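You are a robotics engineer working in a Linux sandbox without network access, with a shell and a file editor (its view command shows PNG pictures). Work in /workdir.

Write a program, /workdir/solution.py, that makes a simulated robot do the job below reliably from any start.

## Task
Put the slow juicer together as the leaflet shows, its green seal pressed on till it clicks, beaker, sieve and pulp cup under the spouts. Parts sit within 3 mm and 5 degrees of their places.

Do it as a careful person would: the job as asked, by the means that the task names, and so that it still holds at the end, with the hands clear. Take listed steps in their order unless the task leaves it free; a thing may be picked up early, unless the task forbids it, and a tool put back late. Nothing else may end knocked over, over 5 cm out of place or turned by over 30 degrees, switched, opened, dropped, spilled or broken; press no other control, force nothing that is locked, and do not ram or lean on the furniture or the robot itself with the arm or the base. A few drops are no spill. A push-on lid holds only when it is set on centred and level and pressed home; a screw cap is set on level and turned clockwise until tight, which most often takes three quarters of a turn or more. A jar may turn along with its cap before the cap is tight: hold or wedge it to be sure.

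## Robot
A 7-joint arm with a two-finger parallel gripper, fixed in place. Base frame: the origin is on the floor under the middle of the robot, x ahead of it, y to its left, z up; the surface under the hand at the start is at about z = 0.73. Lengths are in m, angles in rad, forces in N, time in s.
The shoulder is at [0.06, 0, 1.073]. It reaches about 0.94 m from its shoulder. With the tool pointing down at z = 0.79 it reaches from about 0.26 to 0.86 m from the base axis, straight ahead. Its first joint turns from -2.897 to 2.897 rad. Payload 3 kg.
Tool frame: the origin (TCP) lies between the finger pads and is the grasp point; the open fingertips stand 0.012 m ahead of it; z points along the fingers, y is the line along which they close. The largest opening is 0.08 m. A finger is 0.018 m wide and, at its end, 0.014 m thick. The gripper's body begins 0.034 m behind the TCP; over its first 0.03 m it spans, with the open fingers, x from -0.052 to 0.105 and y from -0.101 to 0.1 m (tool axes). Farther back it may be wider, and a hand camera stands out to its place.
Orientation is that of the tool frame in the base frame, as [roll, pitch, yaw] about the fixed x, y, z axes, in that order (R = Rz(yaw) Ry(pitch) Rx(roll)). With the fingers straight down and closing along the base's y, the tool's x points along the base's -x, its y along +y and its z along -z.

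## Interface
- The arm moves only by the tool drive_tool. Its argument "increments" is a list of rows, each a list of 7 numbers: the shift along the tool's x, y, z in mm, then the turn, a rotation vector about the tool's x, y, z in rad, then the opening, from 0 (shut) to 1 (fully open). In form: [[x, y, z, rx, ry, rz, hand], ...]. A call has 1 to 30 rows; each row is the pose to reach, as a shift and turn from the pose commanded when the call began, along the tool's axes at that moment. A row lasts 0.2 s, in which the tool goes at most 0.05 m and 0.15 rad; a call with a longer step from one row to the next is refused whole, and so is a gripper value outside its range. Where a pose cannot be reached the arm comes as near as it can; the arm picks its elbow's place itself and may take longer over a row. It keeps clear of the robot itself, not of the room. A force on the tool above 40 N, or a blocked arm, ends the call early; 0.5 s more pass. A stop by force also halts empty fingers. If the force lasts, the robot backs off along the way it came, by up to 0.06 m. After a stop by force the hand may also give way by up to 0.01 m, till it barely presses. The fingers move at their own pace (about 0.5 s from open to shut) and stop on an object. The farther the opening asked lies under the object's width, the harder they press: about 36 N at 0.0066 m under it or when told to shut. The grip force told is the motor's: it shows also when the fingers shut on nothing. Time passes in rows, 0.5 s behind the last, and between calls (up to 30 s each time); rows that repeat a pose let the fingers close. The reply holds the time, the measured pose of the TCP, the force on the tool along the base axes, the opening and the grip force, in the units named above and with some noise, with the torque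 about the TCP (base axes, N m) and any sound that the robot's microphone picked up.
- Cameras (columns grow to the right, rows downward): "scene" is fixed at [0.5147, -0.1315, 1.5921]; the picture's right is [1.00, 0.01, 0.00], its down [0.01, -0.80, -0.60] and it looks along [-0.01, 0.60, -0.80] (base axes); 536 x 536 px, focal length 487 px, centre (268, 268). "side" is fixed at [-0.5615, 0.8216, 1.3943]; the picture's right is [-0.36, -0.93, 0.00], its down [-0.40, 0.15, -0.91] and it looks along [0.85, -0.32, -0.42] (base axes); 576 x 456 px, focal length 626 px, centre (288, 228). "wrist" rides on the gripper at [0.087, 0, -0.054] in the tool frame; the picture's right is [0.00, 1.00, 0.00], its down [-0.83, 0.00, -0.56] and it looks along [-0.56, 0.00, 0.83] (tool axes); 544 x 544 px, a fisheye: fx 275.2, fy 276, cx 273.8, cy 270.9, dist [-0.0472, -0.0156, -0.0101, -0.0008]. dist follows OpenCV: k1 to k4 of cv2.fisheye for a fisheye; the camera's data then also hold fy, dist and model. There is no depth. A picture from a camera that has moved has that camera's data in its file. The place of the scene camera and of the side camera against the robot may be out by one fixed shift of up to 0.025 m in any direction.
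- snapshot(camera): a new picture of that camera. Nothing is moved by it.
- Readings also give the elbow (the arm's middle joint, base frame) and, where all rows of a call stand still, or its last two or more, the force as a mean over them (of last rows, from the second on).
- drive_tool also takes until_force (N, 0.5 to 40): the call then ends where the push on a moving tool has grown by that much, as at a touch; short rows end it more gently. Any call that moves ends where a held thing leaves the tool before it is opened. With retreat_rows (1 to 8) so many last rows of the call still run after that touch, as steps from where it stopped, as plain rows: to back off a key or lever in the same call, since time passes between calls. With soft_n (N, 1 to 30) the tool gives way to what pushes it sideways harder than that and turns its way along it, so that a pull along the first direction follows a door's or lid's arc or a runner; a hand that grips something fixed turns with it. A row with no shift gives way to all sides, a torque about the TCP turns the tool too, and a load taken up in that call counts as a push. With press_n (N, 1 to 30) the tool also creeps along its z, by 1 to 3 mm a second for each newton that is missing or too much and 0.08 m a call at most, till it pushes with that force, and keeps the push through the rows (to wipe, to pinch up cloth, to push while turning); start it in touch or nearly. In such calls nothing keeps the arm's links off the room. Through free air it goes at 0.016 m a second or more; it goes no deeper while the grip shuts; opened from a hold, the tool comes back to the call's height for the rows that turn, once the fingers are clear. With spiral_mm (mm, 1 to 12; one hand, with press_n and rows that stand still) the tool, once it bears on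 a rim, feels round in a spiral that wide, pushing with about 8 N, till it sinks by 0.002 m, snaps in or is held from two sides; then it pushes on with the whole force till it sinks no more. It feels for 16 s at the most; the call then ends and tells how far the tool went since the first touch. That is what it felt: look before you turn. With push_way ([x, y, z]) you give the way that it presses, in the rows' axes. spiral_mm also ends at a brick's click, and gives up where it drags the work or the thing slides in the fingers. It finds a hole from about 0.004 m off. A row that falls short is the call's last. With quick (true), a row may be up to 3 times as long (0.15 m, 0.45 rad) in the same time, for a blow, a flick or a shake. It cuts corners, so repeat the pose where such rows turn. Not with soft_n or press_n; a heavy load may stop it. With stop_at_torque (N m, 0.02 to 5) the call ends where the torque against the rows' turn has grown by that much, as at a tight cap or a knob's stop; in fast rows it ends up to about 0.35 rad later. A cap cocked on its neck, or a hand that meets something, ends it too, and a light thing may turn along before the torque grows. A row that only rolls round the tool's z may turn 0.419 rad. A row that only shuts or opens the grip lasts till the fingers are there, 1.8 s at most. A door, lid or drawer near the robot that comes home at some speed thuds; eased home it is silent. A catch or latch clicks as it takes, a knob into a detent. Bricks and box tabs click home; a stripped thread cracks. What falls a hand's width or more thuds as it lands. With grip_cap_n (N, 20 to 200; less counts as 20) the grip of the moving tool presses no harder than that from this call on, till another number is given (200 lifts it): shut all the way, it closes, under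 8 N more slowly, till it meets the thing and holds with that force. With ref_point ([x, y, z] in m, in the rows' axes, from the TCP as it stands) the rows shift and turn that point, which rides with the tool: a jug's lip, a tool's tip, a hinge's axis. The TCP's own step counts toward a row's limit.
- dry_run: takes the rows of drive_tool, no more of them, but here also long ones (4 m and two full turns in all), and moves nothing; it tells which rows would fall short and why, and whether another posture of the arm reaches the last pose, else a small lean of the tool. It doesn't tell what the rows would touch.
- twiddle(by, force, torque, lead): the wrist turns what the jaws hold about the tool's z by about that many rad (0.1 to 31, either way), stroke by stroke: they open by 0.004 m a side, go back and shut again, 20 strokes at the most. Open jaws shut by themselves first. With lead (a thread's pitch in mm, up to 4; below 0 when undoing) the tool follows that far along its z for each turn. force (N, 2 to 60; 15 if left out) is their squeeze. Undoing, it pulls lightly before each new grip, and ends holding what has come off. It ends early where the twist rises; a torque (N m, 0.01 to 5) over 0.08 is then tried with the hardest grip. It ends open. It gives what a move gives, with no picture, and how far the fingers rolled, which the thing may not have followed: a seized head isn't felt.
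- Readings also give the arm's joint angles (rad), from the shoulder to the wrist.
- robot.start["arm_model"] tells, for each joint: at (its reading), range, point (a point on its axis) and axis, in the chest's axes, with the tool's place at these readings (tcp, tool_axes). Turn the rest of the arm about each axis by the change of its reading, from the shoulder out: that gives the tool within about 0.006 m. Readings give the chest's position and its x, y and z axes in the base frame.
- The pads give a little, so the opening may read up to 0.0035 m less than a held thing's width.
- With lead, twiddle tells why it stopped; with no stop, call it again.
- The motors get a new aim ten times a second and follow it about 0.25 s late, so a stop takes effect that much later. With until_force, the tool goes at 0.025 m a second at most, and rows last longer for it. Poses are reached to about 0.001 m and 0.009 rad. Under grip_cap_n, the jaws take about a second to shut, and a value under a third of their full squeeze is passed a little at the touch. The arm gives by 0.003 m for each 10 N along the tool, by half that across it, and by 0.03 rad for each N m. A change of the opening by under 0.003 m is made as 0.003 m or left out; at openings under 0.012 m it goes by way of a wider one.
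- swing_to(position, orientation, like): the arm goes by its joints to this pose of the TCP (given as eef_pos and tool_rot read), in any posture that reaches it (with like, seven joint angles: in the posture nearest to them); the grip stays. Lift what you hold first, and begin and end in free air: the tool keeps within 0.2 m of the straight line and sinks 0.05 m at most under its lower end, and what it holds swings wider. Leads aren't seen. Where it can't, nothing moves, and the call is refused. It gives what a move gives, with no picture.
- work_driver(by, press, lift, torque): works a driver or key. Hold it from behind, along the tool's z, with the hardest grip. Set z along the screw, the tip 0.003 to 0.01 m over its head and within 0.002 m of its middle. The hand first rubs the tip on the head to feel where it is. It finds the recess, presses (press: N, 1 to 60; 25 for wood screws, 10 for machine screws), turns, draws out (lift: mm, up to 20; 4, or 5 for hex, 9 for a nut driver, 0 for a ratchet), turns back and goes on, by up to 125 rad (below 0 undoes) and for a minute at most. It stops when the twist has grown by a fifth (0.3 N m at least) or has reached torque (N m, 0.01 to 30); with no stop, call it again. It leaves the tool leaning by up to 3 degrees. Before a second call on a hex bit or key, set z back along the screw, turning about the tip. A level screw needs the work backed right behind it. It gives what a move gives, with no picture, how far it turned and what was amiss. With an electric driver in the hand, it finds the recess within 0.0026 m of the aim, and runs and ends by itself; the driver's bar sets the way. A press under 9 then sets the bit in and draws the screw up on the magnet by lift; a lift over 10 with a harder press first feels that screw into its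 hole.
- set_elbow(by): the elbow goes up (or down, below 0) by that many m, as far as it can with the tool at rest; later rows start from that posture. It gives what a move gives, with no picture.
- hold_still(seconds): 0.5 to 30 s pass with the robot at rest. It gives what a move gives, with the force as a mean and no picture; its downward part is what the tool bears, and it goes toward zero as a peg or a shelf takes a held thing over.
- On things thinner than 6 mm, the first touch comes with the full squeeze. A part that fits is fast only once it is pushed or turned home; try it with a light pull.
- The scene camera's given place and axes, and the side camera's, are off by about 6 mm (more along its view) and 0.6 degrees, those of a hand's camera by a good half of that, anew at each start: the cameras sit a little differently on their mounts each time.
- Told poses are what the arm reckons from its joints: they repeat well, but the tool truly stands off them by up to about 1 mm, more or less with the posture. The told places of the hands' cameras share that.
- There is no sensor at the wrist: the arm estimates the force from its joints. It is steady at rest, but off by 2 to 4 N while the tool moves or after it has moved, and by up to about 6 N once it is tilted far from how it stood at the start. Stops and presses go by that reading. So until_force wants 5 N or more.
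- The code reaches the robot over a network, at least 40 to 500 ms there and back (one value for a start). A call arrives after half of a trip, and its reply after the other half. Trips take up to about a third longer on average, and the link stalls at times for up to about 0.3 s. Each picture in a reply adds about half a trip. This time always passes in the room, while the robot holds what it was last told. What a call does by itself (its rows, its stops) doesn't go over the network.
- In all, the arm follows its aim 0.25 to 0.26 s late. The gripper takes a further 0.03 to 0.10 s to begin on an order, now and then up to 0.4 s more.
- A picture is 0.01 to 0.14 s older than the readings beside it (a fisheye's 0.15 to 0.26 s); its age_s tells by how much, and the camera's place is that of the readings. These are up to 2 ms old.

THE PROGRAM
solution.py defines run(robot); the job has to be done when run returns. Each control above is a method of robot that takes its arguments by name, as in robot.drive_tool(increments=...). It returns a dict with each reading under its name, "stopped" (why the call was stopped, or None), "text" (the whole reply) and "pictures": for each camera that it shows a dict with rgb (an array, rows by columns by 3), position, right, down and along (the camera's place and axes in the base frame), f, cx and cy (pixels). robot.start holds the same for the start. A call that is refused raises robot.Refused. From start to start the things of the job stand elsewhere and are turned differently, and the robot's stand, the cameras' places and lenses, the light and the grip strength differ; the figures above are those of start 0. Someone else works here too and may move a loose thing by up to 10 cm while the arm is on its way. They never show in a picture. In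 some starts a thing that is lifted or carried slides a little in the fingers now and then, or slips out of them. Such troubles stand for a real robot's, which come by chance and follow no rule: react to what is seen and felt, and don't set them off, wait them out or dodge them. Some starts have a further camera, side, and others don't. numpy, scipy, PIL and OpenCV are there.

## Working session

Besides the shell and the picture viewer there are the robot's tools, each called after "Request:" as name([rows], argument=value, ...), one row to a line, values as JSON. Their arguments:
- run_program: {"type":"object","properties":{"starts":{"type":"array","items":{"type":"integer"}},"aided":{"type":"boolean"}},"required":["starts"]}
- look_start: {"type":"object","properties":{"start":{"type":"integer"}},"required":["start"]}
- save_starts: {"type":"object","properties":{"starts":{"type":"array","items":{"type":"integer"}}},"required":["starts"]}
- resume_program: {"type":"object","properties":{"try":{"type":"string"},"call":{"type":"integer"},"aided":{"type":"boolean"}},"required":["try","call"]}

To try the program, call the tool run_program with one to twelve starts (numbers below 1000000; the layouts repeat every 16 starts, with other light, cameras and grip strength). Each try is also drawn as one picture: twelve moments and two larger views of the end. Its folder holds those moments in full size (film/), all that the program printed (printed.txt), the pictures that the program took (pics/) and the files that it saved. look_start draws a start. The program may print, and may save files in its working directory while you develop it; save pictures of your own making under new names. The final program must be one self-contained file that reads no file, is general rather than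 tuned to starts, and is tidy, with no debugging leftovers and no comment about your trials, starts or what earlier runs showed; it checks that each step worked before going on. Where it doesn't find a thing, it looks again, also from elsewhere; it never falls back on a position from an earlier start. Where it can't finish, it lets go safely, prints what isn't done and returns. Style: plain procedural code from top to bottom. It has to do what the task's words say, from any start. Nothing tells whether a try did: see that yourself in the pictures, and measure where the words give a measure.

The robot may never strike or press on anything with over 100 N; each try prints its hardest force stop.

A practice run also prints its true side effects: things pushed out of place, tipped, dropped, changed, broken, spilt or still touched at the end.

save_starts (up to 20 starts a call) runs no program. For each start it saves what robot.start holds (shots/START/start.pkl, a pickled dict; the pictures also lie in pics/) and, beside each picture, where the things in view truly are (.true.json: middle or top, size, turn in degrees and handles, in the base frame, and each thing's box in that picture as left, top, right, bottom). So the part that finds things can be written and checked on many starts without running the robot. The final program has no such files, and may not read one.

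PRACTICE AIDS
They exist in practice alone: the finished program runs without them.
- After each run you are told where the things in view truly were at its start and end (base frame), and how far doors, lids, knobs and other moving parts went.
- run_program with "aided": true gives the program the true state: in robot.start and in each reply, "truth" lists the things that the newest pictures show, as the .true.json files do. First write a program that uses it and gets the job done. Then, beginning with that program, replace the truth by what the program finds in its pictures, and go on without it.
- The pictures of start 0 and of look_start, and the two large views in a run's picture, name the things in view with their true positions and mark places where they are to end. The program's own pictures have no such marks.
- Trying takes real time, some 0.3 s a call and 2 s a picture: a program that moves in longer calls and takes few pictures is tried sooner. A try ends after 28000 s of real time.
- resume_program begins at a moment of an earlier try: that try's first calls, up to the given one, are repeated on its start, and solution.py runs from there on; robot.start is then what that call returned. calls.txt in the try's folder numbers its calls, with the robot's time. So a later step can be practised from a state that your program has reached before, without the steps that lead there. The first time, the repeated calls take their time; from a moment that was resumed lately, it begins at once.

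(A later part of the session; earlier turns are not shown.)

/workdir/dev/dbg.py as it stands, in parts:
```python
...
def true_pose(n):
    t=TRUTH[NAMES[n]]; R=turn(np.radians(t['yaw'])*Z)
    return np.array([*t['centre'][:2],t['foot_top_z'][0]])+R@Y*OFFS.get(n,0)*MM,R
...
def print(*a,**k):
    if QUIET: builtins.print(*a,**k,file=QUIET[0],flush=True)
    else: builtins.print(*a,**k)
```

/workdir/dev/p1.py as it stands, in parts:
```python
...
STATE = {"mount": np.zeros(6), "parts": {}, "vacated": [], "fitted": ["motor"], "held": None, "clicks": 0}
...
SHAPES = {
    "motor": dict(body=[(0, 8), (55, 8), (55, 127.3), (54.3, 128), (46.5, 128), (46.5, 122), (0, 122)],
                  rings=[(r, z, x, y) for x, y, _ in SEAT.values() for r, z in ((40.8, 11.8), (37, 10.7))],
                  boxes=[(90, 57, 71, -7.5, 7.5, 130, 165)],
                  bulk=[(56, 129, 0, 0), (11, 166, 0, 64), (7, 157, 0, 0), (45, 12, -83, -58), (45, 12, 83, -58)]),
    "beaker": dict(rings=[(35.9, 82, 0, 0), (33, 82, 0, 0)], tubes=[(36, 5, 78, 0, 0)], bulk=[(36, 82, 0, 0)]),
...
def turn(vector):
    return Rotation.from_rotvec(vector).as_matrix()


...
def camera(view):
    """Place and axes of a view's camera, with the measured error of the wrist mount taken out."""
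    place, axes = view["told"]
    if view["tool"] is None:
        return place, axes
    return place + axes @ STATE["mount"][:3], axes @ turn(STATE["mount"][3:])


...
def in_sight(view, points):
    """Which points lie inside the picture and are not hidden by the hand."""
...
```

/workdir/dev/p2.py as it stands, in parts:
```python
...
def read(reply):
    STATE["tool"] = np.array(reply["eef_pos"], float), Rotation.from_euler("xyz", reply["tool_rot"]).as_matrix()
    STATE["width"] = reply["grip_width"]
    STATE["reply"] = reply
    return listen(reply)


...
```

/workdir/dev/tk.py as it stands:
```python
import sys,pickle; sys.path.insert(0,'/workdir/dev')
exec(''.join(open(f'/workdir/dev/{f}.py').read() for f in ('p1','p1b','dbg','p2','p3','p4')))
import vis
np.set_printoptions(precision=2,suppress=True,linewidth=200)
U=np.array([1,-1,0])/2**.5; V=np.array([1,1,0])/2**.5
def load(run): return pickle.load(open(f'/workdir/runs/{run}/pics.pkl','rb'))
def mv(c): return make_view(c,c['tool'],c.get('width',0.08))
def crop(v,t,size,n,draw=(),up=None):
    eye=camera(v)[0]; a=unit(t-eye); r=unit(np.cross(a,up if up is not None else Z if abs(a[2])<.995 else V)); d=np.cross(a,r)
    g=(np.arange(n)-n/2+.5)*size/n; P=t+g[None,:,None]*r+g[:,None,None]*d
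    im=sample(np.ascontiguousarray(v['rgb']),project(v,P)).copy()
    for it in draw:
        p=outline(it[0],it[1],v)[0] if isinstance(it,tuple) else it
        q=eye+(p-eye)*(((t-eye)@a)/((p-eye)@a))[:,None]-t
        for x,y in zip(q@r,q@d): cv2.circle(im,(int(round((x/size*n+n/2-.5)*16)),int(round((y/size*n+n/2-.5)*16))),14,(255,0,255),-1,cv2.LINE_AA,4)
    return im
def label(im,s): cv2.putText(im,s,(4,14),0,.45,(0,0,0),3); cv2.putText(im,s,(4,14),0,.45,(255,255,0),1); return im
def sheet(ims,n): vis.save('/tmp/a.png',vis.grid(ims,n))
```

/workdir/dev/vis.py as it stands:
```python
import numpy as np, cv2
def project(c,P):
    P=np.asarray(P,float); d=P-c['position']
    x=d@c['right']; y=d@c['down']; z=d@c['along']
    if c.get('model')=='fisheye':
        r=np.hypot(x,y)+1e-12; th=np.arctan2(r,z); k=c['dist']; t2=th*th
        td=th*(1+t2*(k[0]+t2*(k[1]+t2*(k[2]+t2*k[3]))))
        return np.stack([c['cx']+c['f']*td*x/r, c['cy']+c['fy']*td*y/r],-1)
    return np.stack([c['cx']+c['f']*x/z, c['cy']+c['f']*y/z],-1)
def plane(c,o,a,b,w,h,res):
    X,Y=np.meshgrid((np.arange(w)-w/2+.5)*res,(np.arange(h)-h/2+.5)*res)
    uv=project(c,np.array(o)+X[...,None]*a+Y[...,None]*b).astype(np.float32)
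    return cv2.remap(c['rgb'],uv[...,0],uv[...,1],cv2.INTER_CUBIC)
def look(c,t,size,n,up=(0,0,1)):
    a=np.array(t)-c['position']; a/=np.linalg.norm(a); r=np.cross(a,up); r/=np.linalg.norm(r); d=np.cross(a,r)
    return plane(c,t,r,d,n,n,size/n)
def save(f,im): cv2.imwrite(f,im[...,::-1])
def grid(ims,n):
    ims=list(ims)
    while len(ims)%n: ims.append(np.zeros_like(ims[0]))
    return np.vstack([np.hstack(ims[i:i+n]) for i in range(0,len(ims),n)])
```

Request:
run_program(starts=[32,43,37,40], aided=true)

```text
start 32: the program ran to its end; ended at 1289 s after 621 calls; force stops 0; side effects: sj bowl is still touched; picture: runs/048_start32/film.png
truly, at the start (base frame, m): juicer motor middle [0.463, 0.392, 0.812], turned -45.0 degrees; juicer bowl middle [0.182, 0.521, 0.774], turned -45.0 degrees; wiper frame middle [0.243, 0.641, 0.762], turned -45.0 degrees; juicer strainer middle [0.358, 0.576, 0.765], turned -45.0 degrees; auger middle [0.617, 0.08, 0.771], turned -28.0 degrees; chute lid middle [0.535, 0.159, 0.781], turned -45.0 degrees; fruit pusher middle [0.778, 0.212, 0.773], turned -45.0 degrees; spout stopper middle [0.17, 0.372, 0.739], turned -41.0 degrees; juice beaker middle [0.603, 0.26, 0.775], turned -45.0 degrees; pulp cup middle [0.674, 0.175, 0.775], turned -45.0 degrees; froth sieve middle [0.738, 0.286, 0.747], turned -118.0 degrees; green seal middle [0.559, 0.64, 0.734], turned -107.0 degrees; left draining tray middle [0.26, 0.568, 0.736], turned -45.0 degrees
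truly, at the end (base frame, m): juicer motor middle [0.463, 0.392, 0.812], turned -45.0 degrees; juicer bowl middle [0.13, 0.567, 1.108], turned 1.0 degrees; wiper frame middle [0.243, 0.641, 0.762], turned -45.0 degrees; juicer strainer middle [0.358, 0.575, 0.765], turned -45.0 degrees; auger middle [0.617, 0.08, 0.771], turned -28.0 degrees; chute lid middle [0.535, 0.159, 0.781], turned -45.0 degrees; fruit pusher middle [0.778, 0.212, 0.773], turned -45.0 degrees; spout stopper middle [0.066, 0.516, 1.118], turned 67.0 degrees; juice beaker middle [0.371, 0.421, 0.779], turned -89.0 degrees; pulp cup middle [0.49, 0.303, 0.779], turned -10.0 degrees; froth sieve middle [0.371, 0.422, 0.817], turned -23.0 degrees; green seal middle [0.129, 0.559, 1.085], turned -74.0 degrees; left draining tray middle [0.26, 0.567, 0.736], turned -45.0 degrees
truly, parts that move: coffee mill crank turns from 0 (shut) to 360 (open) degrees: -0 at the start, -0 to -0 on the way, -0 at the end
FAILED stopper Setback('it was not found')

start 43: the program ran to its end; ended at 1020 s after 611 calls; force stops 0; side effects: none; picture: runs/048_start43/film.png
truly, at the start (base frame, m): juicer motor middle [0.534, 0.463, 0.812], turned -45.0 degrees; juicer bowl middle [0.253, 0.592, 0.774], turned -45.0 degrees; wiper frame middle [0.313, 0.712, 0.762], turned -45.0 degrees; juicer strainer middle [0.429, 0.646, 0.765], turned -45.0 degrees; auger middle [0.687, 0.127, 0.771], turned -45.0 degrees; chute lid middle [0.606, 0.229, 0.781], turned -45.0 degrees; fruit pusher middle [0.825, 0.228, 0.773], turned -132.0 degrees; spout stopper middle [0.378, 0.548, 0.745], turned -45.0 degrees; juice beaker middle [0.674, 0.33, 0.775], turned -45.0 degrees; pulp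 cup middle [0.745, 0.245, 0.775], turned -45.0 degrees; froth sieve middle [0.778, 0.363, 0.747], turned -45.0 degrees; green seal middle [0.55, 0.727, 0.734], turned -11.0 degrees; right draining tray middle [0.709, 0.259, 0.736], turned -45.0 degrees
truly, at the end (base frame, m): juicer motor middle [0.534, 0.463, 0.812], turned -45.0 degrees; juicer bowl middle [0.547, 0.475, 0.892], turned -44.0 degrees; wiper frame middle [0.313, 0.712, 0.762], turned -45.0 degrees; juicer strainer middle [0.428, 0.646, 0.765], turned -45.0 degrees; auger middle [0.687, 0.127, 0.771], turned -45.0 degrees; chute lid middle [0.606, 0.229, 0.781], turned -45.0 degrees; fruit pusher middle [0.825, 0.228, 0.773], turned -132.0 degrees; spout stopper middle [0.378, 0.548, 0.745], turned -45.0 degrees; juice beaker middle [0.444, 0.49, 0.779], turned -80.0 degrees; pulp cup middle [0.561, 0.374, 0.779], turned 0.0 degrees; froth sieve middle [0.445, 0.49, 0.817], turned -34.0 degrees; green seal middle [0.55, 0.727, 0.734], turned -11.0 degrees; left draining tray middle [0.33, 0.639, 0.736], turned -45.0 degrees
FAILED bowl Setback('it was not found')

start 37: the program ran to its end; ended at 1373 s after 839 calls; force stops 0; side effects: none; picture: runs/048_start37/film.png
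truly, at the start (base frame, m): juicer motor middle [0.392, 0.392, 0.812], turned -45.0 degrees; juicer bowl middle [0.111, 0.521, 0.774], turned -45.0 degrees; wiper frame middle [0.172, 0.641, 0.762], turned -45.0 degrees; juicer strainer middle [0.287, 0.576, 0.765], turned -45.0 degrees; auger middle [0.545, 0.056, 0.771], turned -45.0 degrees; chute lid middle [0.464, 0.159, 0.781], turned -45.0 degrees; fruit pusher middle [0.718, 0.22, 0.773], turned 9.0 degrees; spout stopper middle [0.237, 0.477, 0.745], turned -45.0 degrees; juice beaker middle [0.532, 0.26, 0.775], turned -45.0 degrees; pulp cup middle [0.611, 0.144, 0.775], turned -145.0 degrees; froth sieve middle [0.636, 0.293, 0.747], turned -45.0 degrees; green seal middle [0.377, 0.678, 0.734], turned 168.0 degrees; left draining tray middle [0.189, 0.568, 0.736], turned -45.0 degrees; right draining tray middle [0.568, 0.189, 0.736], turned -45.0 degrees; juicer leaflet middle [0.73, 0.694, 1.033], turned -45.0 degrees
truly, at the end (base frame, m): juicer motor middle [0.393, 0.392, 0.812], turned -45.0 degrees; juicer bowl middle [0.406, 0.404, 0.892], turned -45.0 degrees; wiper frame middle [0.172, 0.641, 0.762], turned -45.0 degrees; juicer strainer middle [0.287, 0.576, 0.765], turned -45.0 degrees; auger middle [0.545, 0.056, 0.771], turned -45.0 degrees; chute lid middle [0.464, 0.159, 0.781], turned -45.0 degrees; fruit pusher middle [0.718, 0.22, 0.773], turned 9.0 degrees; spout stopper middle [0.324, 0.416, 0.89], turned -86.0 degrees; juice beaker middle [0.304, 0.42, 0.779], turned -90.0 degrees; pulp cup middle [0.42, 0.303, 0.779], turned -109.0 degrees; froth sieve middle [0.305, 0.42, 0.817], turned -130.0 degrees; green seal middle [0.377, 0.678, 0.734], turned 168.0 degrees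; left draining tray middle [0.189, 0.568, 0.736], turned -45.0 degrees
FAILED stopper Setback('it does not go home')

start 40: the program ran to its end; ended at 621 s after 298 calls; force stops 0; side effects: none; picture: runs/048_start40/film.png
truly, at the start (base frame, m): juicer motor middle [0.534, 0.392, 0.812], turned -45.0 degrees; juicer bowl middle [0.253, 0.521, 0.774], turned -45.0 degrees; wiper frame middle [0.313, 0.641, 0.762], turned -45.0 degrees; juicer strainer middle [0.429, 0.576, 0.765], turned -45.0 degrees; auger middle [0.687, 0.056, 0.771], turned -45.0 degrees; chute lid middle [0.606, 0.159, 0.781], turned -45.0 degrees; fruit pusher middle [0.849, 0.212, 0.773], turned -45.0 degrees; spout stopper middle [0.322, 0.333, 0.741], turned 51.0 degrees; juice beaker middle [0.674, 0.26, 0.775], turned -45.0 degrees; pulp cup middle [0.752, 0.117, 0.775], turned 24.0 degrees; froth sieve middle [0.778, 0.293, 0.747], turned -45.0 degrees; green seal middle [0.39, 0.727, 0.738], turned -9.0 degrees; left draining tray middle [0.33, 0.568, 0.736], turned -45.0 degrees
truly, at the end (base frame, m): juicer motor middle [0.534, 0.392, 0.812], turned -45.0 degrees; juicer bowl middle [0.253, 0.521, 0.774], turned -45.0 degrees; wiper frame middle [0.313, 0.641, 0.762], turned -45.0 degrees; juicer strainer middle [0.429, 0.576, 0.765], turned -45.0 degrees; auger middle [0.687, 0.056, 0.771], turned -45.0 degrees; chute lid middle [0.606, 0.159, 0.781], turned -45.0 degrees; fruit pusher middle [0.849, 0.212, 0.773], turned -45.0 degrees; spout stopper middle [0.322, 0.333, 0.741], turned 51.0 degrees; juice beaker middle [0.444, 0.418, 0.779], turned -89.0 degrees; pulp cup middle [0.561, 0.302, 0.779], turned 59.0 degrees; froth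 sieve middle [0.445, 0.419, 0.817], turned -62.0 degrees; green seal middle [0.39, 0.727, 0.738], turned -9.0 degrees; left draining tray middle [0.33, 0.568, 0.736], turned -45.0 degrees
truly, parts that move: coffee mill drawer slides from 0 (shut) to 70 (open) mm: -0 at the start, -0 to -0 on the way, -0 at the end
FAILED sieve Setback('it was not found')
```

```bash
cd /workdir; cat > lg.sh <<'E'
#!/bin/bash
# lg.sh run from-pattern [n] : compact log
grep -v "^      truth\|^MARK\|^  File\|^    [a-z^~]" runs/$1/log.txt | sed -n "/$2/,\$p" | head -${3:-60} | sed 's/  */ /g; s/\[ /[/g; s/ \]/]/g; s/, /,/g' | cut -c1-${4:-190}
E
chmod +x lg.sh; ./lg.sh 048_start32 . 75
```

```text
 motor err [-1.1 0.6 -0.1] 0.0d 0.8 7 [-0.8697 2.7471 0.2277 0.2573 0.9904 -8.6317]
 take beaker [50. 0.] err [-0.1 0.2 -0.3] [(0.6,0.73)]
 gripped beaker t 125.3 p [0.6029,0.2604,0.8117] F [-2.8,0.0,0.5] w 0.0714 27.4
 grip beaker [-3.2 -0.9 77.7] moved [-3.4 -0.5 -0.3] [0.9 -2.4 0.2] [0.57,0.54,0.31] true [-0.5 0.5 77.8] tilt 0
 down beaker [0. 0. 0.]: high by 1.4 t 156.4 p [0.3726,0.4201,0.8171] F [-1.8,-1.6,-0.4] w 0.0714 28.1
 inspect beaker [-2. 1.2 -1.3] [0.5 1.1 -0.] 0.56 err [1.6 -0.9 -0.1]
 take cup [50. 0.] err [-0.7 0.5 -0.3] [(0.82,0.57)]
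 gripped cup t 191.8 p [0.6731,0.176,0.8114] F [-1.7,0.0,-0.5] w 0.0714 27.9
 grip cup [-0.5 -0.2 77.2] moved [-0.5 0.6 -0.4] [-0.1 -0.3 0.] [0.77,0.61,0.38] true [-0.1 -0.9 77.8] tilt 1
 down cup [0. 0. 0.]: high by 0.3 t 215.6 p [0.4896,0.3029,0.8155] F [-1.7,-0.3,0.1] w 0.0714 28.2
 inspect cup [0.1 -0.1 0.3] [0.2 -0.2 0.] 0.84 err [-0.4 0.2 -0.1]
 take sieve [300. 10.] err [-0.3 1.2 -0.2] [(0.75,0.83)]
 gripped sieve t 254.4 p [0.7378,0.2868,0.759] F [-2.7,-2.0,0.9] w 0.0729 27.8
 grip sieve [3.8 0.6 24.8] moved [-1.1 0.3 0.1] [-0.2 0.1 0.2] [0.71,0.28,0.21] true [3.4 -0.5 25.5] tilt 0
 down sieve [0. 0. 0.]: high by 0.1 t 275.6 p [0.3699,0.4211,0.8291] F [-2.3,0.0,-0.3] w 0.0729 28.1
 inspect sieve [-0.3 0.6 0.7] [-0.5 0.3 0.] 0.91 err [-0.5 -0.7 -0.1]
 take bowl [45. 0.] err [-0.9 0.2 0.3] 2.1d [(0.58,0.54)]
 gripped bowl t 312.7 p [0.218,0.4813,0.8004] F [-0.9,-1.2,0.7] w 0.0037 27.7
 grip bowl [-0.1 54. 66.7] moved [-1.2 0.1 0.3] [0.2 -0.1 0.6] [0.54,0.42,0.22] true [-0.1 53.1 67.4] tilt 0
 down bowl [0. 0. 0.]: high by 30.0 t 329.2 p [0.5099,0.364,0.9482] F [-2.4,-0.8,-0.3] w 0.0037 28.3
 down bowl [1.2 0. 0.]: high by 33.4 t 344.9 p [0.5111,0.3629,0.9516] F [-0.8,-1.3,1.4] w 0.0037 27.9
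 down bowl [-1.2 0. 0.]: high by 31.2 t 360.4 p [0.5085,0.3641,0.9494] F [-4.2,-3.5,3.1] w 0.0037 27.9
 down bowl [-0.6 1. 0.]: high by 31.0 t 367.3 p [0.5095,0.3642,0.9492] F [-3.1,-2.6,0.0] w 0.0037 28.3
 down bowl [0.6 -1. 0.]: high by 33.8 t 382.6 p [0.5112,0.3632,0.952] F [-2.0,-0.3,-0.6] w 0.0037 28.1
 down bowl [0.6 1. 0.]: high by 32.2 t 388.0 p [0.5099,0.365,0.9504] F [-3.8,0.7,-1.0] w 0.0037 27.7
 down bowl [-0.6 -1. 0.]: high by 29.6 t 393.6 p [0.5093,0.3629,0.9478] F [-2.1,-0.8,0.3] w 0.0037 28.7
 down bowl [2.4 0. 0.]: high by 33.7 t 402.0 p [0.5126,0.3631,0.9519] F [-1.3,-0.6,0.9] w 0.0037 27.4
 down bowl [-2.4 0. 0.]: high by 31.2 t 407.5 p [0.5076,0.364,0.9494] F [-1.6,1.1,0.0] w 0.0037 28.3
 down bowl [-1.2 2.1 0.]: high by 34.1 t 422.6 p [0.5092,0.366,0.9523] F [-1.9,0.4,-2.5] w 0.0037 28.1
 down bowl [1.2 -2.1 0.]: high by 33.6 t 431.2 p [0.5117,0.3623,0.9518] F [-1.9,0.8,-0.4] w 0.0037 27.9
 down bowl [1.2 2.1 0.]: high by 33.7 t 439.9 p [0.5119,0.3656,0.9519] F [-1.8,-0.5,-1.8] w 0.0037 27.9
 down bowl [-1.2 -2.1 0.]: high by 29.3 t 455.4 p [0.5087,0.3627,0.9475] F [-2.1,-0.5,-1.9] w 0.0037 28.5
bowl: it does not go in
 set down bowl high by 0.3 t 478.1 p [0.2183,0.4808,0.8009] F [0.0,-1.3,-0.7] w 0.0037 29.0
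 take bowl [45. 0.] err [-0.5 -0. 0.4] 6.6d [(0.6,0.54)]
 gripped bowl t 505.7 p [0.2223,0.4862,0.8007] F [-2.5,-1.5,1.5] w 0.003 27.4
 grip bowl [3.2 53.3 65.6] moved [-2.8 -0.6 -0.9] [0.6 -2.1 0.9] [0.33,0.18,0.18] true [-0.4 53.5 67.8] tilt 0
 down bowl [0. 0. 0.]: high by 37.6 t 527.0 p [0.5116,0.3647,0.9542] F [-2.1,-1.3,-1.8] w 0.003 28.2
 down bowl [1.2 0. 0.]: high by 35.4 t 539.3 p [0.5127,0.3642,0.952] F [-3.5,-2.5,0.3] w 0.003 27.8
 down bowl [-1.2 0. 0.]: high by 35.4 t 544.6 p [0.5102,0.3639,0.952] F [-2.1,-1.3,0.7] w 0.003 28.2
 down bowl [-0.6 1. 0.]: high by 35.1 t 551.5 p [0.5102,0.3656,0.9517] F [-1.7,-0.7,-1.2] w 0.0026 28.7
 down bowl [0.6 -1. 0.]: high by 35.2 t 563.6 p [0.5116,0.3632,0.9518] F [-2.5,0.2,0.1] w 0.0026 28.1
 down bowl [0.6 1. 0.]: high by 35.9 t 578.9 p [0.5118,0.3656,0.9525] F [-1.2,0.2,-2.9] w 0.0026 28.0
 down bowl [-0.6 -1. 0.]: high by 35.5 t 585.8 p [0.5107,0.3633,0.9521] F [-2.4,-0.8,-0.7] w 0.0026 27.5
 down bowl [2.4 0. 0.]: high by 34.9 t 591.0 p [0.5141,0.3638,0.9515] F [-2.7,-1.4,2.0] w 0.0026 28.4
 down bowl [-2.4 0. 0.]: high by 35.3 t 598.0 p [0.5084,0.3642,0.9519] F [-0.9,-1.5,-2.3] w 0.0026 27.8
 down bowl [-1.2 2.1 0.]: high by 35.2 t 601.6 p [0.5103,0.3661,0.9518] F [-1.6,-1.2,-0.4] w 0.0026 28.0
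 down bowl [1.2 -2.1 0.]: high by 35.8 t 616.8 p [0.5119,0.3625,0.9524] F [-2.0,0.2,-2.3] w 0.0026 28.1
 down bowl [1.2 2.1 0.]: high by 35.4 t 620.3 p [0.5128,0.366,0.952] F [-1.7,-0.1,-2.0] w 0.0026 27.9
 down bowl [-1.2 -2.1 0.]: high by 34.9 t 635.8 p [0.5106,0.3618,0.9515] F [-1.8,-1.7,0.2] w 0.0026 27.9
bowl: it does not go in
 set down bowl high by 2.1 t 657.6 p [0.2213,0.4848,0.8011] F [-0.6,-1.6,-0.7] w 0.0026 28.1
 LOCATE bowl True [6. 8. -2.] err [0.2 1.7 0.1] 0.4d [(0.65,0.6)]
 take bowl [39. 0.] err [-0.4 0.5 0.3] -0.5d [(0.6,0.52)]
 gripped bowl t 689.0 p [0.2179,0.4822,0.8003] F [-0.8,-1.2,1.9] w 0.0037 28.1
 grip bowl [-0.3 54.2 66.6] moved [-0.1 -0.6 0.6] [0.4 -0.5 -0.1] [0.54,0.45,0.2] true [-0.3 53.6 67.5] tilt 1
 down bowl [0. 0. 0.]: high by 0.0 t 706.4 p [0.5115,0.3638,0.9182] F [-1.2,-1.0,-0.9] w 0.0037 28.4
 inspect bowl [0.3 0.2 -0.4] [0.5 -0. 0.3] 0.56 err [-1.2 1.6 -0.1] -1.0d
 take stopper [45. 20.] err [-6.9 -7.5 3.8] [(0.52,0.41)]
stopper: it is no longer where it was
 take stopper [45. 0.] err [6.5 7.9 13.] LYING [(0.72,0.78)]
stopper: it is no longer where it was
 take stopper [46. 20.] err [5.5 7.6 13.1] LYING [(0.53,0.79)]
 gripped stopper t 791.3 p [0.1607,0.3614,0.7462] F [-1.6,-0.3,2.1] w 0.0166 28.3
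SHORT [0.1604 0.361 0.8643] [0.3766 0.4186 0.9977]
stopper: the arm fell short
 set down stopper high by -0.3 t 814.0 p [0.1629,0.5006,0.7501] F [-3.0,0.2,1.7] w 0.0166 27.5
 take stopper [49. 20.] err [5.9 7.3 12.8] LYING [(0.59,0.89)]
 gripped stopper t 847.7 p [0.1632,0.5007,0.7501] F [-1.2,0.0,1.4] w 0.0166 27.9
 grip stopper [-20.3 -1.5 14.5] moved [-0.5 -0.9 -0.4] [0.4 0.4 1.1] [0.76,0.7,0.54] true [-20.6 -0.4 15.6] tilt 0
 down stopper [0. 0. 0.]: high by 6.2 t 867.7 p [0.3866,0.4195,0.9092] F [-1.1,-0.2,1.9] w 0.0166 28.3
 press -1.2@5 -2.5@7 -3.2@10 -4.7@12 -5.9@15
 stopper [0.1 0.4 1.6] lean [-0.3 0.] 0.93
 press -0.8@6 -1.0@9 -2.2@13 -2.6@15 -3.4@19 -3.4@19
 stopper [0.9 -0.5 -0.1] lean [-1.9 -1.1] 0.94
```

```bash
cd /workdir; ./lg.sh 048_start32 "take seal" 40; echo ======43; ./lg.sh 048_start43 . 60 170 | grep -v "gripped"
```

```text
 take seal [180. -30.] err [-0.1 0.9 0.] [(0.85,0.89)]
 gripped seal t 966.1 p [0.5594,0.6407,0.7472] F [0.4,0.1,0.1] w 0.0314 1.9
 set down seal high by -2.4 t 988.8 p [0.1782,0.5183,0.7491] F [-0.5,-0.5,2.4] w 0.0311 0.8
 take seal [45. 0.] err [-0.5 0. -0.] [(0.84,0.91)]
 gripped seal t 1015.8 p [0.179,0.5182,0.7486] F [-1.0,-0.7,0.7] w 0.0314 1.8
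 grip seal [-0.1 0.3 19.7] moved [-0.6 0.1 5.1] [-0. -2.1 -0.] [0.29,0.61,0.33] true [-0.1 0.2 19.1] tilt 0
 seal down t 1031.6 p [0.4727,0.4028,0.894] F [-1.0,-0.5,0.9] w 0.0322 3.5
 seal [0.5 0.6 18.9] tilt 23.4 high -138.0 0.16
seal: it is not in its place
 seal [0.3 0.5 18.5] tilt 23.2 high -135.0 0.16
 NOT FOUND ['seal']
seal: it was not found
 NOT FOUND ['seal']
seal: it was not found
 NOT FOUND ['seal']
seal: it was not found
 NOT FOUND ['seal']
seal: it was not found
Traceback (most recent call last):
<run_path>.Setback: it was not found

======43
 motor err [-1.6 -0.6 0.] -0.1d 0.76 6 [4.5215 1.4779 3.1622 -5.376 -3.2999 2.0175]
 NOT FOUND ['stopper']
 LOCATE lid False [0. 0. 0.] err [-0.9 1.2 -0.3] -0.2d [(0.48,0.22),(0.44,0.17)]
 take beaker [40. 0.] err [-0.9 -0.2 0.] [(0.61,0.6)]
 grip beaker [-0.3 -0.2 77.9] moved [-0.3 0.4 -0.1] [0.2 -0.7 0.1] [0.56,0.48,0.27] true [-1. -0.1 78.] tilt 0
 down beaker [0. 0. 0.]: high by 0.3 t 156.3 p [0.4439,0.4895,0.8162] F [-1.1,0.2,2.4] w 0.0714 31.2
 inspect beaker [-0.1 -0.6 0.] [-0. -0.3 0.] 0.73 err [-0.9 0.1 0.]
 LOCATE lid False [0. 0. 0.] err [-0.9 1.2 -0.3] -0.2d [(0.5,0.25)]
 take cup [40. 0.] err [-1.1 0.4 -0.4] [(0.83,0.49)]
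 grip cup [0.5 0.6 77.1] moved [0.6 1.2 -1.] [-0.3 -0.1 -0.] [0.66,0.52,0.26] true [0.3 0.7 78.] tilt 0
 down cup [0. 0. 0.]: high by 0.6 t 214.7 p [0.5601,0.3733,0.8158] F [-0.7,0.3,0.6] w 0.0714 31.8
 inspect cup [0.1 0. 0.4] [0.2 -0.3 0.] 0.76 err [-0.1 -1. 0.]
 take sieve [20. 10.] err [-1.1 0.4 0.] [(0.8,0.88)]
 grip sieve [4.7 0.6 24.6] moved [0.3 -0.1 -0.2] [-0.1 0. 0.1] [0.7,0.27,0.17] true [3.6 0. 25.4] tilt 0
 down sieve [0. 0. 0.]: high by 0.4 t 262.6 p [0.4441,0.4891,0.8295] F [0.8,0.4,1.7] w 0.0729 29.8
 inspect sieve [0.6 -0.1 1.1] [-0.6 0.5 -0.] 0.85 err [-2.1 -0.5 0.]
 take bowl [46. 0.] err [-1.2 -0.7 0.7] 2.1d [(0.56,0.42)]
 grip bowl [0.8 54.1 67.1] moved [-0.6 -0.7 0.6] [0.5 -0.2 -0.2] [0.44,0.35,0.19] true [0.2 53.7 67.7] tilt 0
 down bowl [0. 0. 0.]: high by 35.2 t 305.6 p [0.581,0.4343,0.9539] F [0.0,1.6,-1.0] w 0.0035 31.1
 down bowl [1.2 0. 0.]: high by 36.2 t 317.2 p [0.5825,0.4339,0.9549] F [-0.8,-0.4,1.2] w 0.0035 31.0
 down bowl [-1.2 0. 0.]: high by 36.4 t 322.9 p [0.5797,0.4337,0.9551] F [-0.5,0.4,-0.4] w 0.0035 30.9
 down bowl [-0.6 1. 0.]: high by 31.1 t 325.9 p [0.5799,0.4347,0.9498] F [-1.0,1.0,-0.4] w 0.0035 30.7
 down bowl [0.6 -1. 0.]: high by 34.4 t 328.7 p [0.5815,0.4318,0.9531] F [-0.5,0.5,-0.9] w 0.0035 30.7
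 down bowl [0.6 1. 0.]: high by 33.9 t 335.9 p [0.5813,0.4352,0.9526] F [-0.3,-0.3,0.5] w 0.0035 30.7
 down bowl [-0.6 -1. 0.]: high by 34.6 t 344.5 p [0.58,0.4329,0.9533] F [-0.5,0.2,0.1] w 0.0035 30.9
 down bowl [2.4 0. 0.]: high by 34.6 t 357.1 p [0.5837,0.4333,0.9533] F [-0.8,0.9,0.0] w 0.0035 30.9
 down bowl [-2.4 0. 0.]: high by 31.8 t 364.6 p [0.5785,0.4345,0.9505] F [-0.9,1.1,-1.2] w 0.0035 31.1
 down bowl [-1.2 2.1 0.]: high by 33.2 t 377.2 p [0.5793,0.4351,0.9519] F [-0.8,1.5,-2.6] w 0.0035 30.6
 down bowl [1.2 -2.1 0.]: high by 33.5 t 390.2 p [0.5825,0.4321,0.9522] F [-1.1,-1.3,-0.1] w 0.0035 30.9
 down bowl [1.2 2.1 0.]: high by 33.9 t 395.9 p [0.5823,0.4354,0.9526] F [-0.2,0.1,1.0] w 0.0035 31.2
 down bowl [-1.2 -2.1 0.]: high by 34.5 t 401.5 p [0.58,0.4315,0.9532] F [-0.4,-0.5,-0.3] w 0.0035 30.7
bowl: it does not go in
 set down bowl high by 0.4 t 420.7 p [0.2887,0.5511,0.8017] F [-2.0,2.3,-1.2] w 0.0035 31.2
 take bowl [45. 0.] err [-1.2 -0.2 0.7] 1.6d [(0.56,0.41)]
 grip bowl [1.1 54. 66.9] moved [-0.8 -0.4 0.7] [0.4 -0.2 0.2] [0.43,0.32,0.19] true [0.3 53.7 67.6] tilt 0
 down bowl [0. 0. 0.]: high by 35.7 t 463.7 p [0.5811,0.434,0.9543] F [-1.9,2.4,-1.8] w 0.0035 31.1
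 down bowl [1.2 0. 0.]: high by 36.1 t 469.5 p [0.5821,0.4336,0.9547] F [-0.8,0.8,-1.3] w 0.0035 30.7
 down bowl [-1.2 0. 0.]: high by 31.1 t 472.6 p [0.5792,0.4344,0.9497] F [0.2,0.6,-0.4] w 0.0035 31.0
 down bowl [-0.6 1. 0.]: high by 31.2 t 478.3 p [0.5799,0.4349,0.9498] F [-2.4,2.2,-1.1] w 0.0035 31.3
 down bowl [0.6 -1. 0.]: high by 34.9 t 486.6 p [0.5818,0.4331,0.9535] F [0.9,-0.3,0.4] w 0.0035 31.2
 down bowl [0.6 1. 0.]: high by 35.3 t 498.0 p [0.5814,0.4347,0.9539] F [-0.9,0.2,-1.8] w 0.0035 31.0
 down bowl [-0.6 -1. 0.]: high by 33.9 t 501.0 p [0.5805,0.4331,0.9525] F [0.7,1.1,-0.6] w 0.0035 30.8
 down bowl [2.4 0. 0.]: high by 34.5 t 508.1 p [0.5838,0.4336,0.9531] F [0.4,0.0,-1.2] w 0.0035 30.7
 down bowl [-2.4 0. 0.]: high by 32.0 t 514.4 p [0.5787,0.4344,0.9506] F [-1.2,0.0,-0.9] w 0.0035 31.2
 down bowl [-1.2 2.1 0.]: high by 32.8 t 524.4 p [0.5794,0.4355,0.9514] F [0.6,-2.2,-0.2] w 0.0035 30.9
 down bowl [1.2 -2.1 0.]: high by 33.3 t 537.2 p [0.5827,0.4321,0.9519] F [0.3,-1.0,-0.2] w 0.0035 31.4
 down bowl [1.2 2.1 0.]: high by 35.0 t 542.8 p [0.5819,0.4353,0.9536] F [0.3,1.5,-0.8] w 0.0035 31.3
 down bowl [-1.2 -2.1 0.]: high by 33.1 t 547.3 p [0.5796,0.4324,0.9517] F [0.1,1.5,-0.9] w 0.0035 30.9
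bowl: it does not go in
 set down bowl high by 0.2 t 566.8 p [0.2887,0.5516,0.8014] F [-1.4,1.3,0.6] w 0.0035 31.2
 take bowl [45. 0.] err [-1. -0. 0.7] 2.5d [(0.53,0.38)]
 stop 592.6 stopped in row 7: the held thing left the tool; the commanded pose is now the measured one [0.2898,0.5526,0.8278] [0.7,-0.7,-1.3]
bowl: it slipped from the fingers
 LOCATE bowl True [1. 3. -27.] err [-0.3 0.5 0.] 0.5d [(0.68,0.43)]
```

```bash
cd /workdir; echo ======40; ./lg.sh 048_start40 . 40 170| grep -v "gripped"; echo =====37; ./lg.sh 048_start37 . 40 170| grep -v "gripped"; grep "truth stopper" runs/048_start37/log.txt | head -5
```

```text
======40
 motor err [-0.2 -1.7 -0.] 0.3d 0.78 7 [0.7984 -0.83 -0.8437 -1.185 4.8258 -2.9787]
 NOT FOUND ['bowl']
 LOCATE lid False [0. 0. 0.] err [1.3 -0.9 -0.2] 1.0d [(0.44,0.19)]
 take beaker [50. 0.] err [0.3 -1.3 -0.1] [(0.63,0.7)]
 grip beaker [-0.4 -1.7 78.3] moved [-0.9 -1.6 0.1] [0.4 -0.3 -0.1] [0.77,0.64,0.32] true [-0. -0.7 78.7] tilt 0
 down beaker [0. 0. 0.]: high by -0.1 t 178.8 p [0.4434,0.4183,0.8163] F [0.2,0.2,0.2] w 0.0713 26.2
 inspect beaker [0.3 -0.1 -0.1] [-0.1 -0.3 0.] 0.82 err [0.3 -1.6 -0.]
 take cup [50. 0.] err [1.2 -0.2 -0.1] [(0.83,0.66)]
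 grip cup [1. -1.3 78.4] moved [0.7 -1.2 -0.] [0.4 -0.1 -0.] [0.72,0.5,0.36] true [-0.2 -0.5 78.4] tilt 0
 down cup [0. 0. 0.]: high by 0.2 t 238.4 p [0.5614,0.3018,0.8166] F [-1.2,-0.2,0.1] w 0.0716 26.5
 inspect cup [-0.2 -0.1 0.] [0.2 -0.2 0.] 0.83 err [0.9 -1. -0.]
 take sieve [0. 0.] err [66.1 44.5 0.] []
sieve: it is no longer where it was
 LOCATE sieve True [-64. -46. -0.] err [2.1 -1.2 -0.] [(0.9,0.78)]
 take sieve [40. 0.] err [0.5 -0.6 -0.1] [(0.81,0.92)]
 grip sieve [-0.4 -1.2 27.6] moved [0. -1.1 2.1] [0.3 0.3 0.1] [0.71,0.71,0.2] true [-0.7 -0.4 28.5] tilt 0
 down sieve [0. 0. 0.]: high by 0.6 t 314.5 p [0.4438,0.4183,0.8322] F [-0.5,0.2,1.0] w 0.0716 24.8
 inspect sieve [0.3 0.3 0.8] [-0.3 0.1 -0.] 0.81 err [-0.4 -1.7 -0.]
 NOT FOUND ['bowl']
bowl: it was not found
 NOT FOUND ['bowl']
bowl: it was not found
 NOT FOUND ['bowl']
bowl: it was not found
 NOT FOUND ['bowl']
bowl: it was not found
 NOT FOUND ['bowl']
bowl: it was not found
Traceback (most recent call last):
<run_path>.Setback: it was not found

=====37
 motor err [-0.6 -0.5 -0.1] 0.1d 0.81 7 [-0.7486 0.9388 -1.7985 -6.2887 1.0694 5.4816]
 take beaker [50. 0.] err [-0.2 -1.1 -0.1] [(0.62,0.65)]
 grip beaker [-1. 0.1 77.3] moved [-0.1 0.1 -0.2] [-0. -0.3 -0.] [0.84,0.63,0.33] true [-1.4 0. 77.8] tilt 0
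 down beaker [0. 0. 0.]: high by 0.4 t 131.2 p [0.302,0.4188,0.8157] F [0.9,-0.9,1.6] w 0.0714 26.3
 inspect beaker [0.4 -0.1 -0.3] [0.1 -0.3 -0.] 0.82 err [-1. 0. -0.1]
 take cup [50. 0.] err [-0.3 0.2 -0.1] [(0.84,0.64)]
 grip cup [0.6 0.8 77.2] moved [0.6 0.4 -0.9] [0.2 -0.3 0.] [0.78,0.57,0.38] true [0.2 1. 77.7] tilt 0
 down cup [0. 0. 0.]: high by 0.8 t 180.5 p [0.4198,0.303,0.8159] F [-0.2,0.3,3.2] w 0.071 25.4
 inspect cup [0.1 0.1 0.4] [0.6 0. 0.] 0.78 err [-1. -0.8 -0.1]
 take sieve [90. 0.] err [0.1 -0.8 0.2] [(0.78,0.9)]
 grip sieve [0.4 -0.3 25.4] moved [0.1 -0.6 -0.1] [0.1 0.1 -0.1] [0.73,0.41,0.24] true [-0.4 0. 25.8] tilt 0
 down sieve [0. 0. 0.]: high by -0.1 t 231.3 p [0.3031,0.4195,0.8292] F [-0.3,1.4,2.3] w 0.0729 26.5
 inspect sieve [0.5 0.1 0.2] [-0.1 0.2 0.] 0.85 err [-1.6 -1. -0.1]
 take bowl [46. 0.] err [-0.6 -0.5 0.3] 2.2d [(0.56,0.51)]
 grip bowl [1.8 53.8 66.8] moved [-0.3 -0.2 0.3] [0. -0.2 -0.3] [0.43,0.39,0.2] true [0.7 53. 67.3] tilt 0
 down bowl [0. 0. 0.]: high by 36.6 t 285.5 p [0.4394,0.3633,0.955] F [-0.9,-0.3,-1.2] w 0.0036 26.4
 down bowl [1.2 0. 0.]: high by 36.3 t 288.4 p [0.4409,0.3631,0.9547] F [-0.3,-1.1,-0.7] w 0.0036 25.9
 down bowl [-1.2 0. 0.]: high by 30.4 t 301.5 p [0.4382,0.3634,0.9488] F [0.0,2.1,-0.9] w 0.0036 25.5
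 down bowl [-0.6 1. 0.]: high by 32.6 t 307.1 p [0.4388,0.3635,0.951] F [0.3,1.8,0.5] w 0.0038 25.9
 down bowl [0.6 -1. 0.]: high by 35.5 t 312.6 p [0.4402,0.3616,0.9539] F [1.8,0.3,-0.6] w 0.0036 26.1
 down bowl [0.6 1. 0.]: high by 33.5 t 315.7 p [0.4394,0.3641,0.9519] F [1.1,1.3,-1.2] w 0.0036 25.8
 down bowl [-0.6 -1. 0.]: high by 34.6 t 328.2 p [0.4388,0.3618,0.953] F [0.7,-0.4,-1.7] w 0.0036 26.0
 down bowl [2.4 0. 0.]: high by 34.6 t 338.3 p [0.4421,0.3633,0.953] F [1.1,0.0,-0.3] w 0.0036 25.4
 down bowl [-2.4 0. 0.]: high by 32.3 t 346.9 p [0.4375,0.3634,0.9507] F [-0.6,0.7,-0.6] w 0.0036 25.9
 down bowl [-1.2 2.1 0.]: high by 34.4 t 351.0 p [0.4387,0.3651,0.9528] F [0.0,-1.8,-0.8] w 0.0036 25.5
 down bowl [1.2 -2.1 0.]: high by 33.8 t 353.9 p [0.441,0.3612,0.9522] F [-0.1,-1.6,-0.7] w 0.0036 26.0
 down bowl [1.2 2.1 0.]: high by 34.6 t 356.8 p [0.4406,0.3647,0.953] F [0.5,-0.3,-0.4] w 0.0036 26.3
 down bowl [-1.2 -2.1 0.]: high by 33.3 t 363.9 p [0.439,0.361,0.9517] F [0.8,-1.6,2.4] w 0.0036 26.1
bowl: it does not go in
 set down bowl high by 1.9 t 382.6 p [0.1469,0.4799,0.8026] F [1.5,-1.2,1.0] w 0.0036 25.9
 take bowl [45. 0.] err [-0.8 -0.3 0.3] 1.9d [(0.58,0.52)]
 grip bowl [1. 53.7 66.1] moved [0. -0.3 0.3] [0.3 -0.4 -0.6] [0.43,0.4,0.2] true [0.2 54.1 66.7] tilt 1
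 down bowl [0. 0. 0.]: high by 36.7 t 430.2 p [0.4395,0.3631,0.9544] F [2.1,-0.3,-1.1] w 0.0036 26.0
 down bowl [1.2 0. 0.]: high by 35.6 t 434.5 p [0.4413,0.3632,0.9533] F [-0.8,0.5,0.9] w 0.0036 25.5
 down bowl [-1.2 0. 0.]: high by 31.5 t 447.4 p [0.4374,0.3637,0.9492] F [-0.3,-1.2,-0.3] w 0.0036 25.9
      truth stopper ([0.322, 0.416, 0.892], -90.0, 2, [0.88, 0.903])
      truth stopper ([0.322, 0.416, 0.89], -90.0, 2, [0.879, 0.902])
      truth stopper ([0.323, 0.416, 0.89], -89.0, 2, [0.879, 0.902])
      truth stopper ([0.323, 0.418, 0.89], -90.0, 1, [0.879, 0.902])
      truth stopper ([0.323, 0.418, 0.89], -90.0, 1, [0.879, 0.901])
```

```bash
cd /workdir; cat >> dev/tk.py <<'E'
import os
def pics(lo,tags,hi=999):
    for r in sorted(os.listdir('/workdir/runs')):
        if not os.path.exists(f'/workdir/runs/{r}/pics.pkl') or not lo<=int(r[:3])<=hi: continue
        for c in load(r):
            if any(c['name'].startswith(t) for t in tags):
                TRUTH.clear()
                for t in c['truth'] or []: TRUTH[t['name']]=t
                SEEN[:]=list(TRUTH)
                STATE.update(mount=c['mount'],held=c['held'],tool=c['tool'],width=c['width'],grip=c['grip'],parts=dict(c['parts'])); DBG.clear()
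                yield r[:3]+'_'+r.split('start')[1],c
E
cat > /tmp/t16.py <<'E'
exec(open('/workdir/dev/tk.py').read())
ims=[]; seen=set()
for r,c in pics(48,['take bowl','put bowl']):
    if (r,c['name']) in seen or r[-2:]=='37': continue
    seen.add((r,c['name'])); v=mv(c); tp=true_pose('bowl')
    ims.append(label(crop(v,tp[0]+.04*Z,.2,620,[(SHAPES['bowl'],tp)],up=-c['tool'][1][:,0]),r+c['name']))
sheet(ims,2)
E
python3 /tmp/t16.py
```

```text
(no output)
```

View /tmp/a.png

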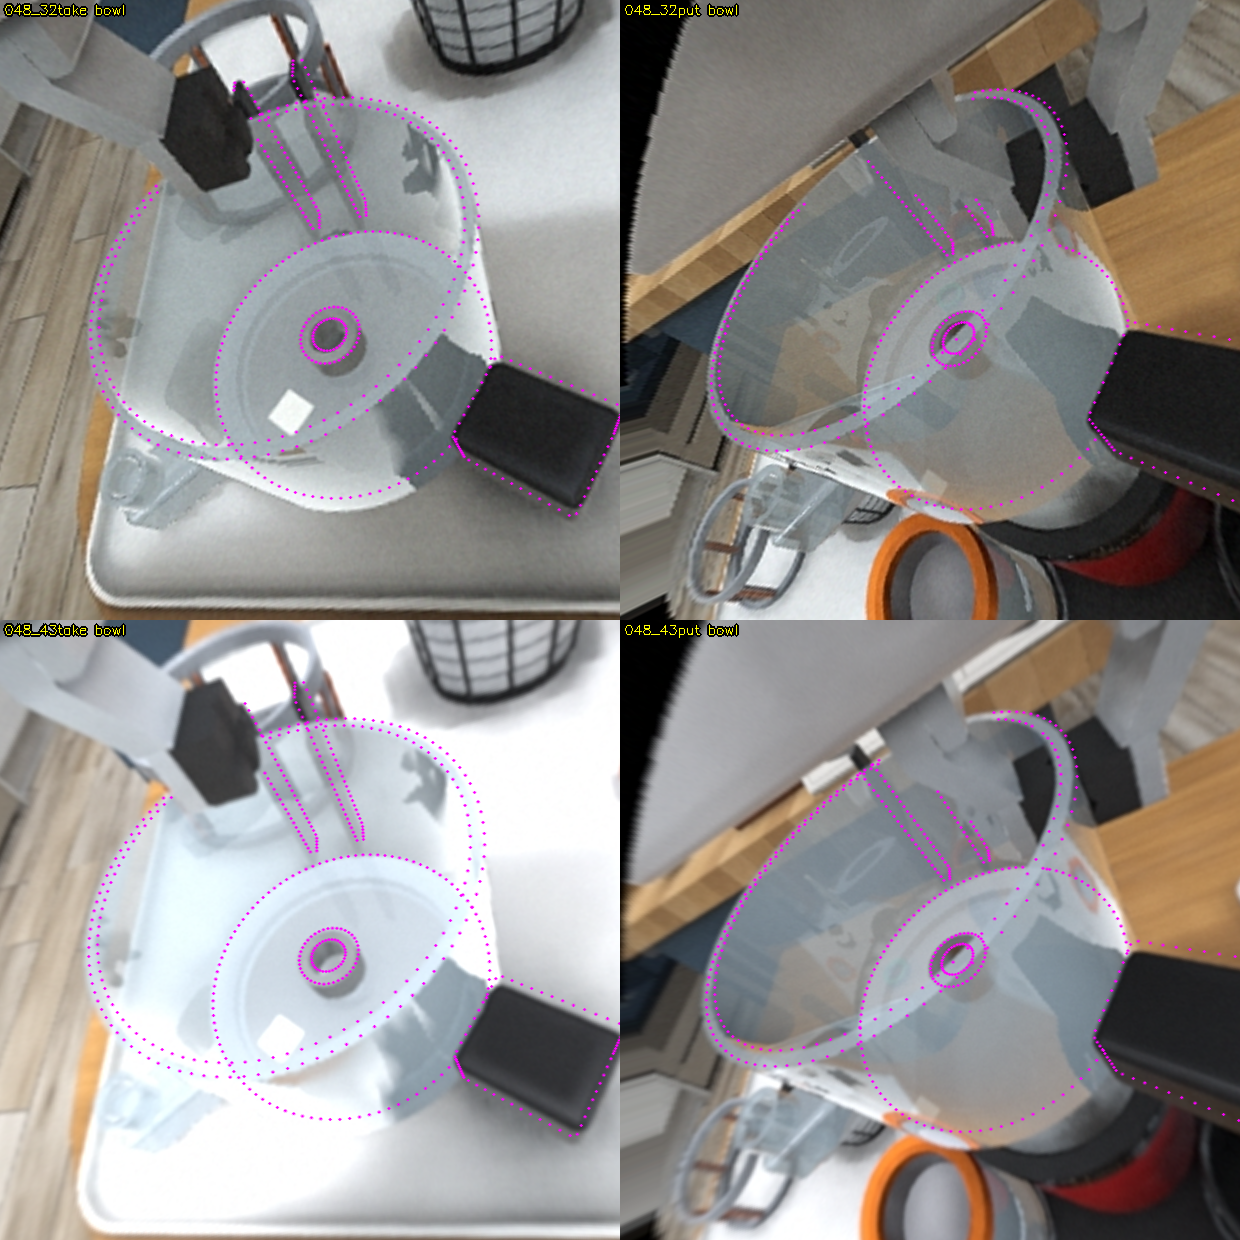

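```bash
cd /workdir; cat > /tmp/t16.py <<'E'
exec(open('/workdir/dev/tk.py').read())
ims=[]; n=0
for r,c in pics(48,['inspect bowl','see seal','see stopper','calibrate','take bowl'],48):
    if r[-2:]!='32' or 'juicer bowl' not in TRUTH: continue
    v=mv(c); tp=true_pose('bowl')
    if tp[0][2]>.86: continue
    for loc in (turn(np.radians(-35)*Z)@X*.075+.02*Z, Y*.065+.05*Z):
        p=tp[0]+tp[1]@loc
        if in_sight(v,p[None])[0] and np.linalg.norm(p-camera(v)[0])<.26:
            ims.append((loc[1]>0,label(crop(v,p,.075 if loc[1]<0 else .1,300,[(SHAPES['bowl'],tp)]),c['name'])))
a=[i for f,i in ims if not f]; b=[i for f,i in ims if f]; print(len(a),len(b))
sheet((a[:1]+a[3:7])+(b[:1]+b[3:7]),5)
E
python3 /tmp/t16.py
```

```text
7 9
```

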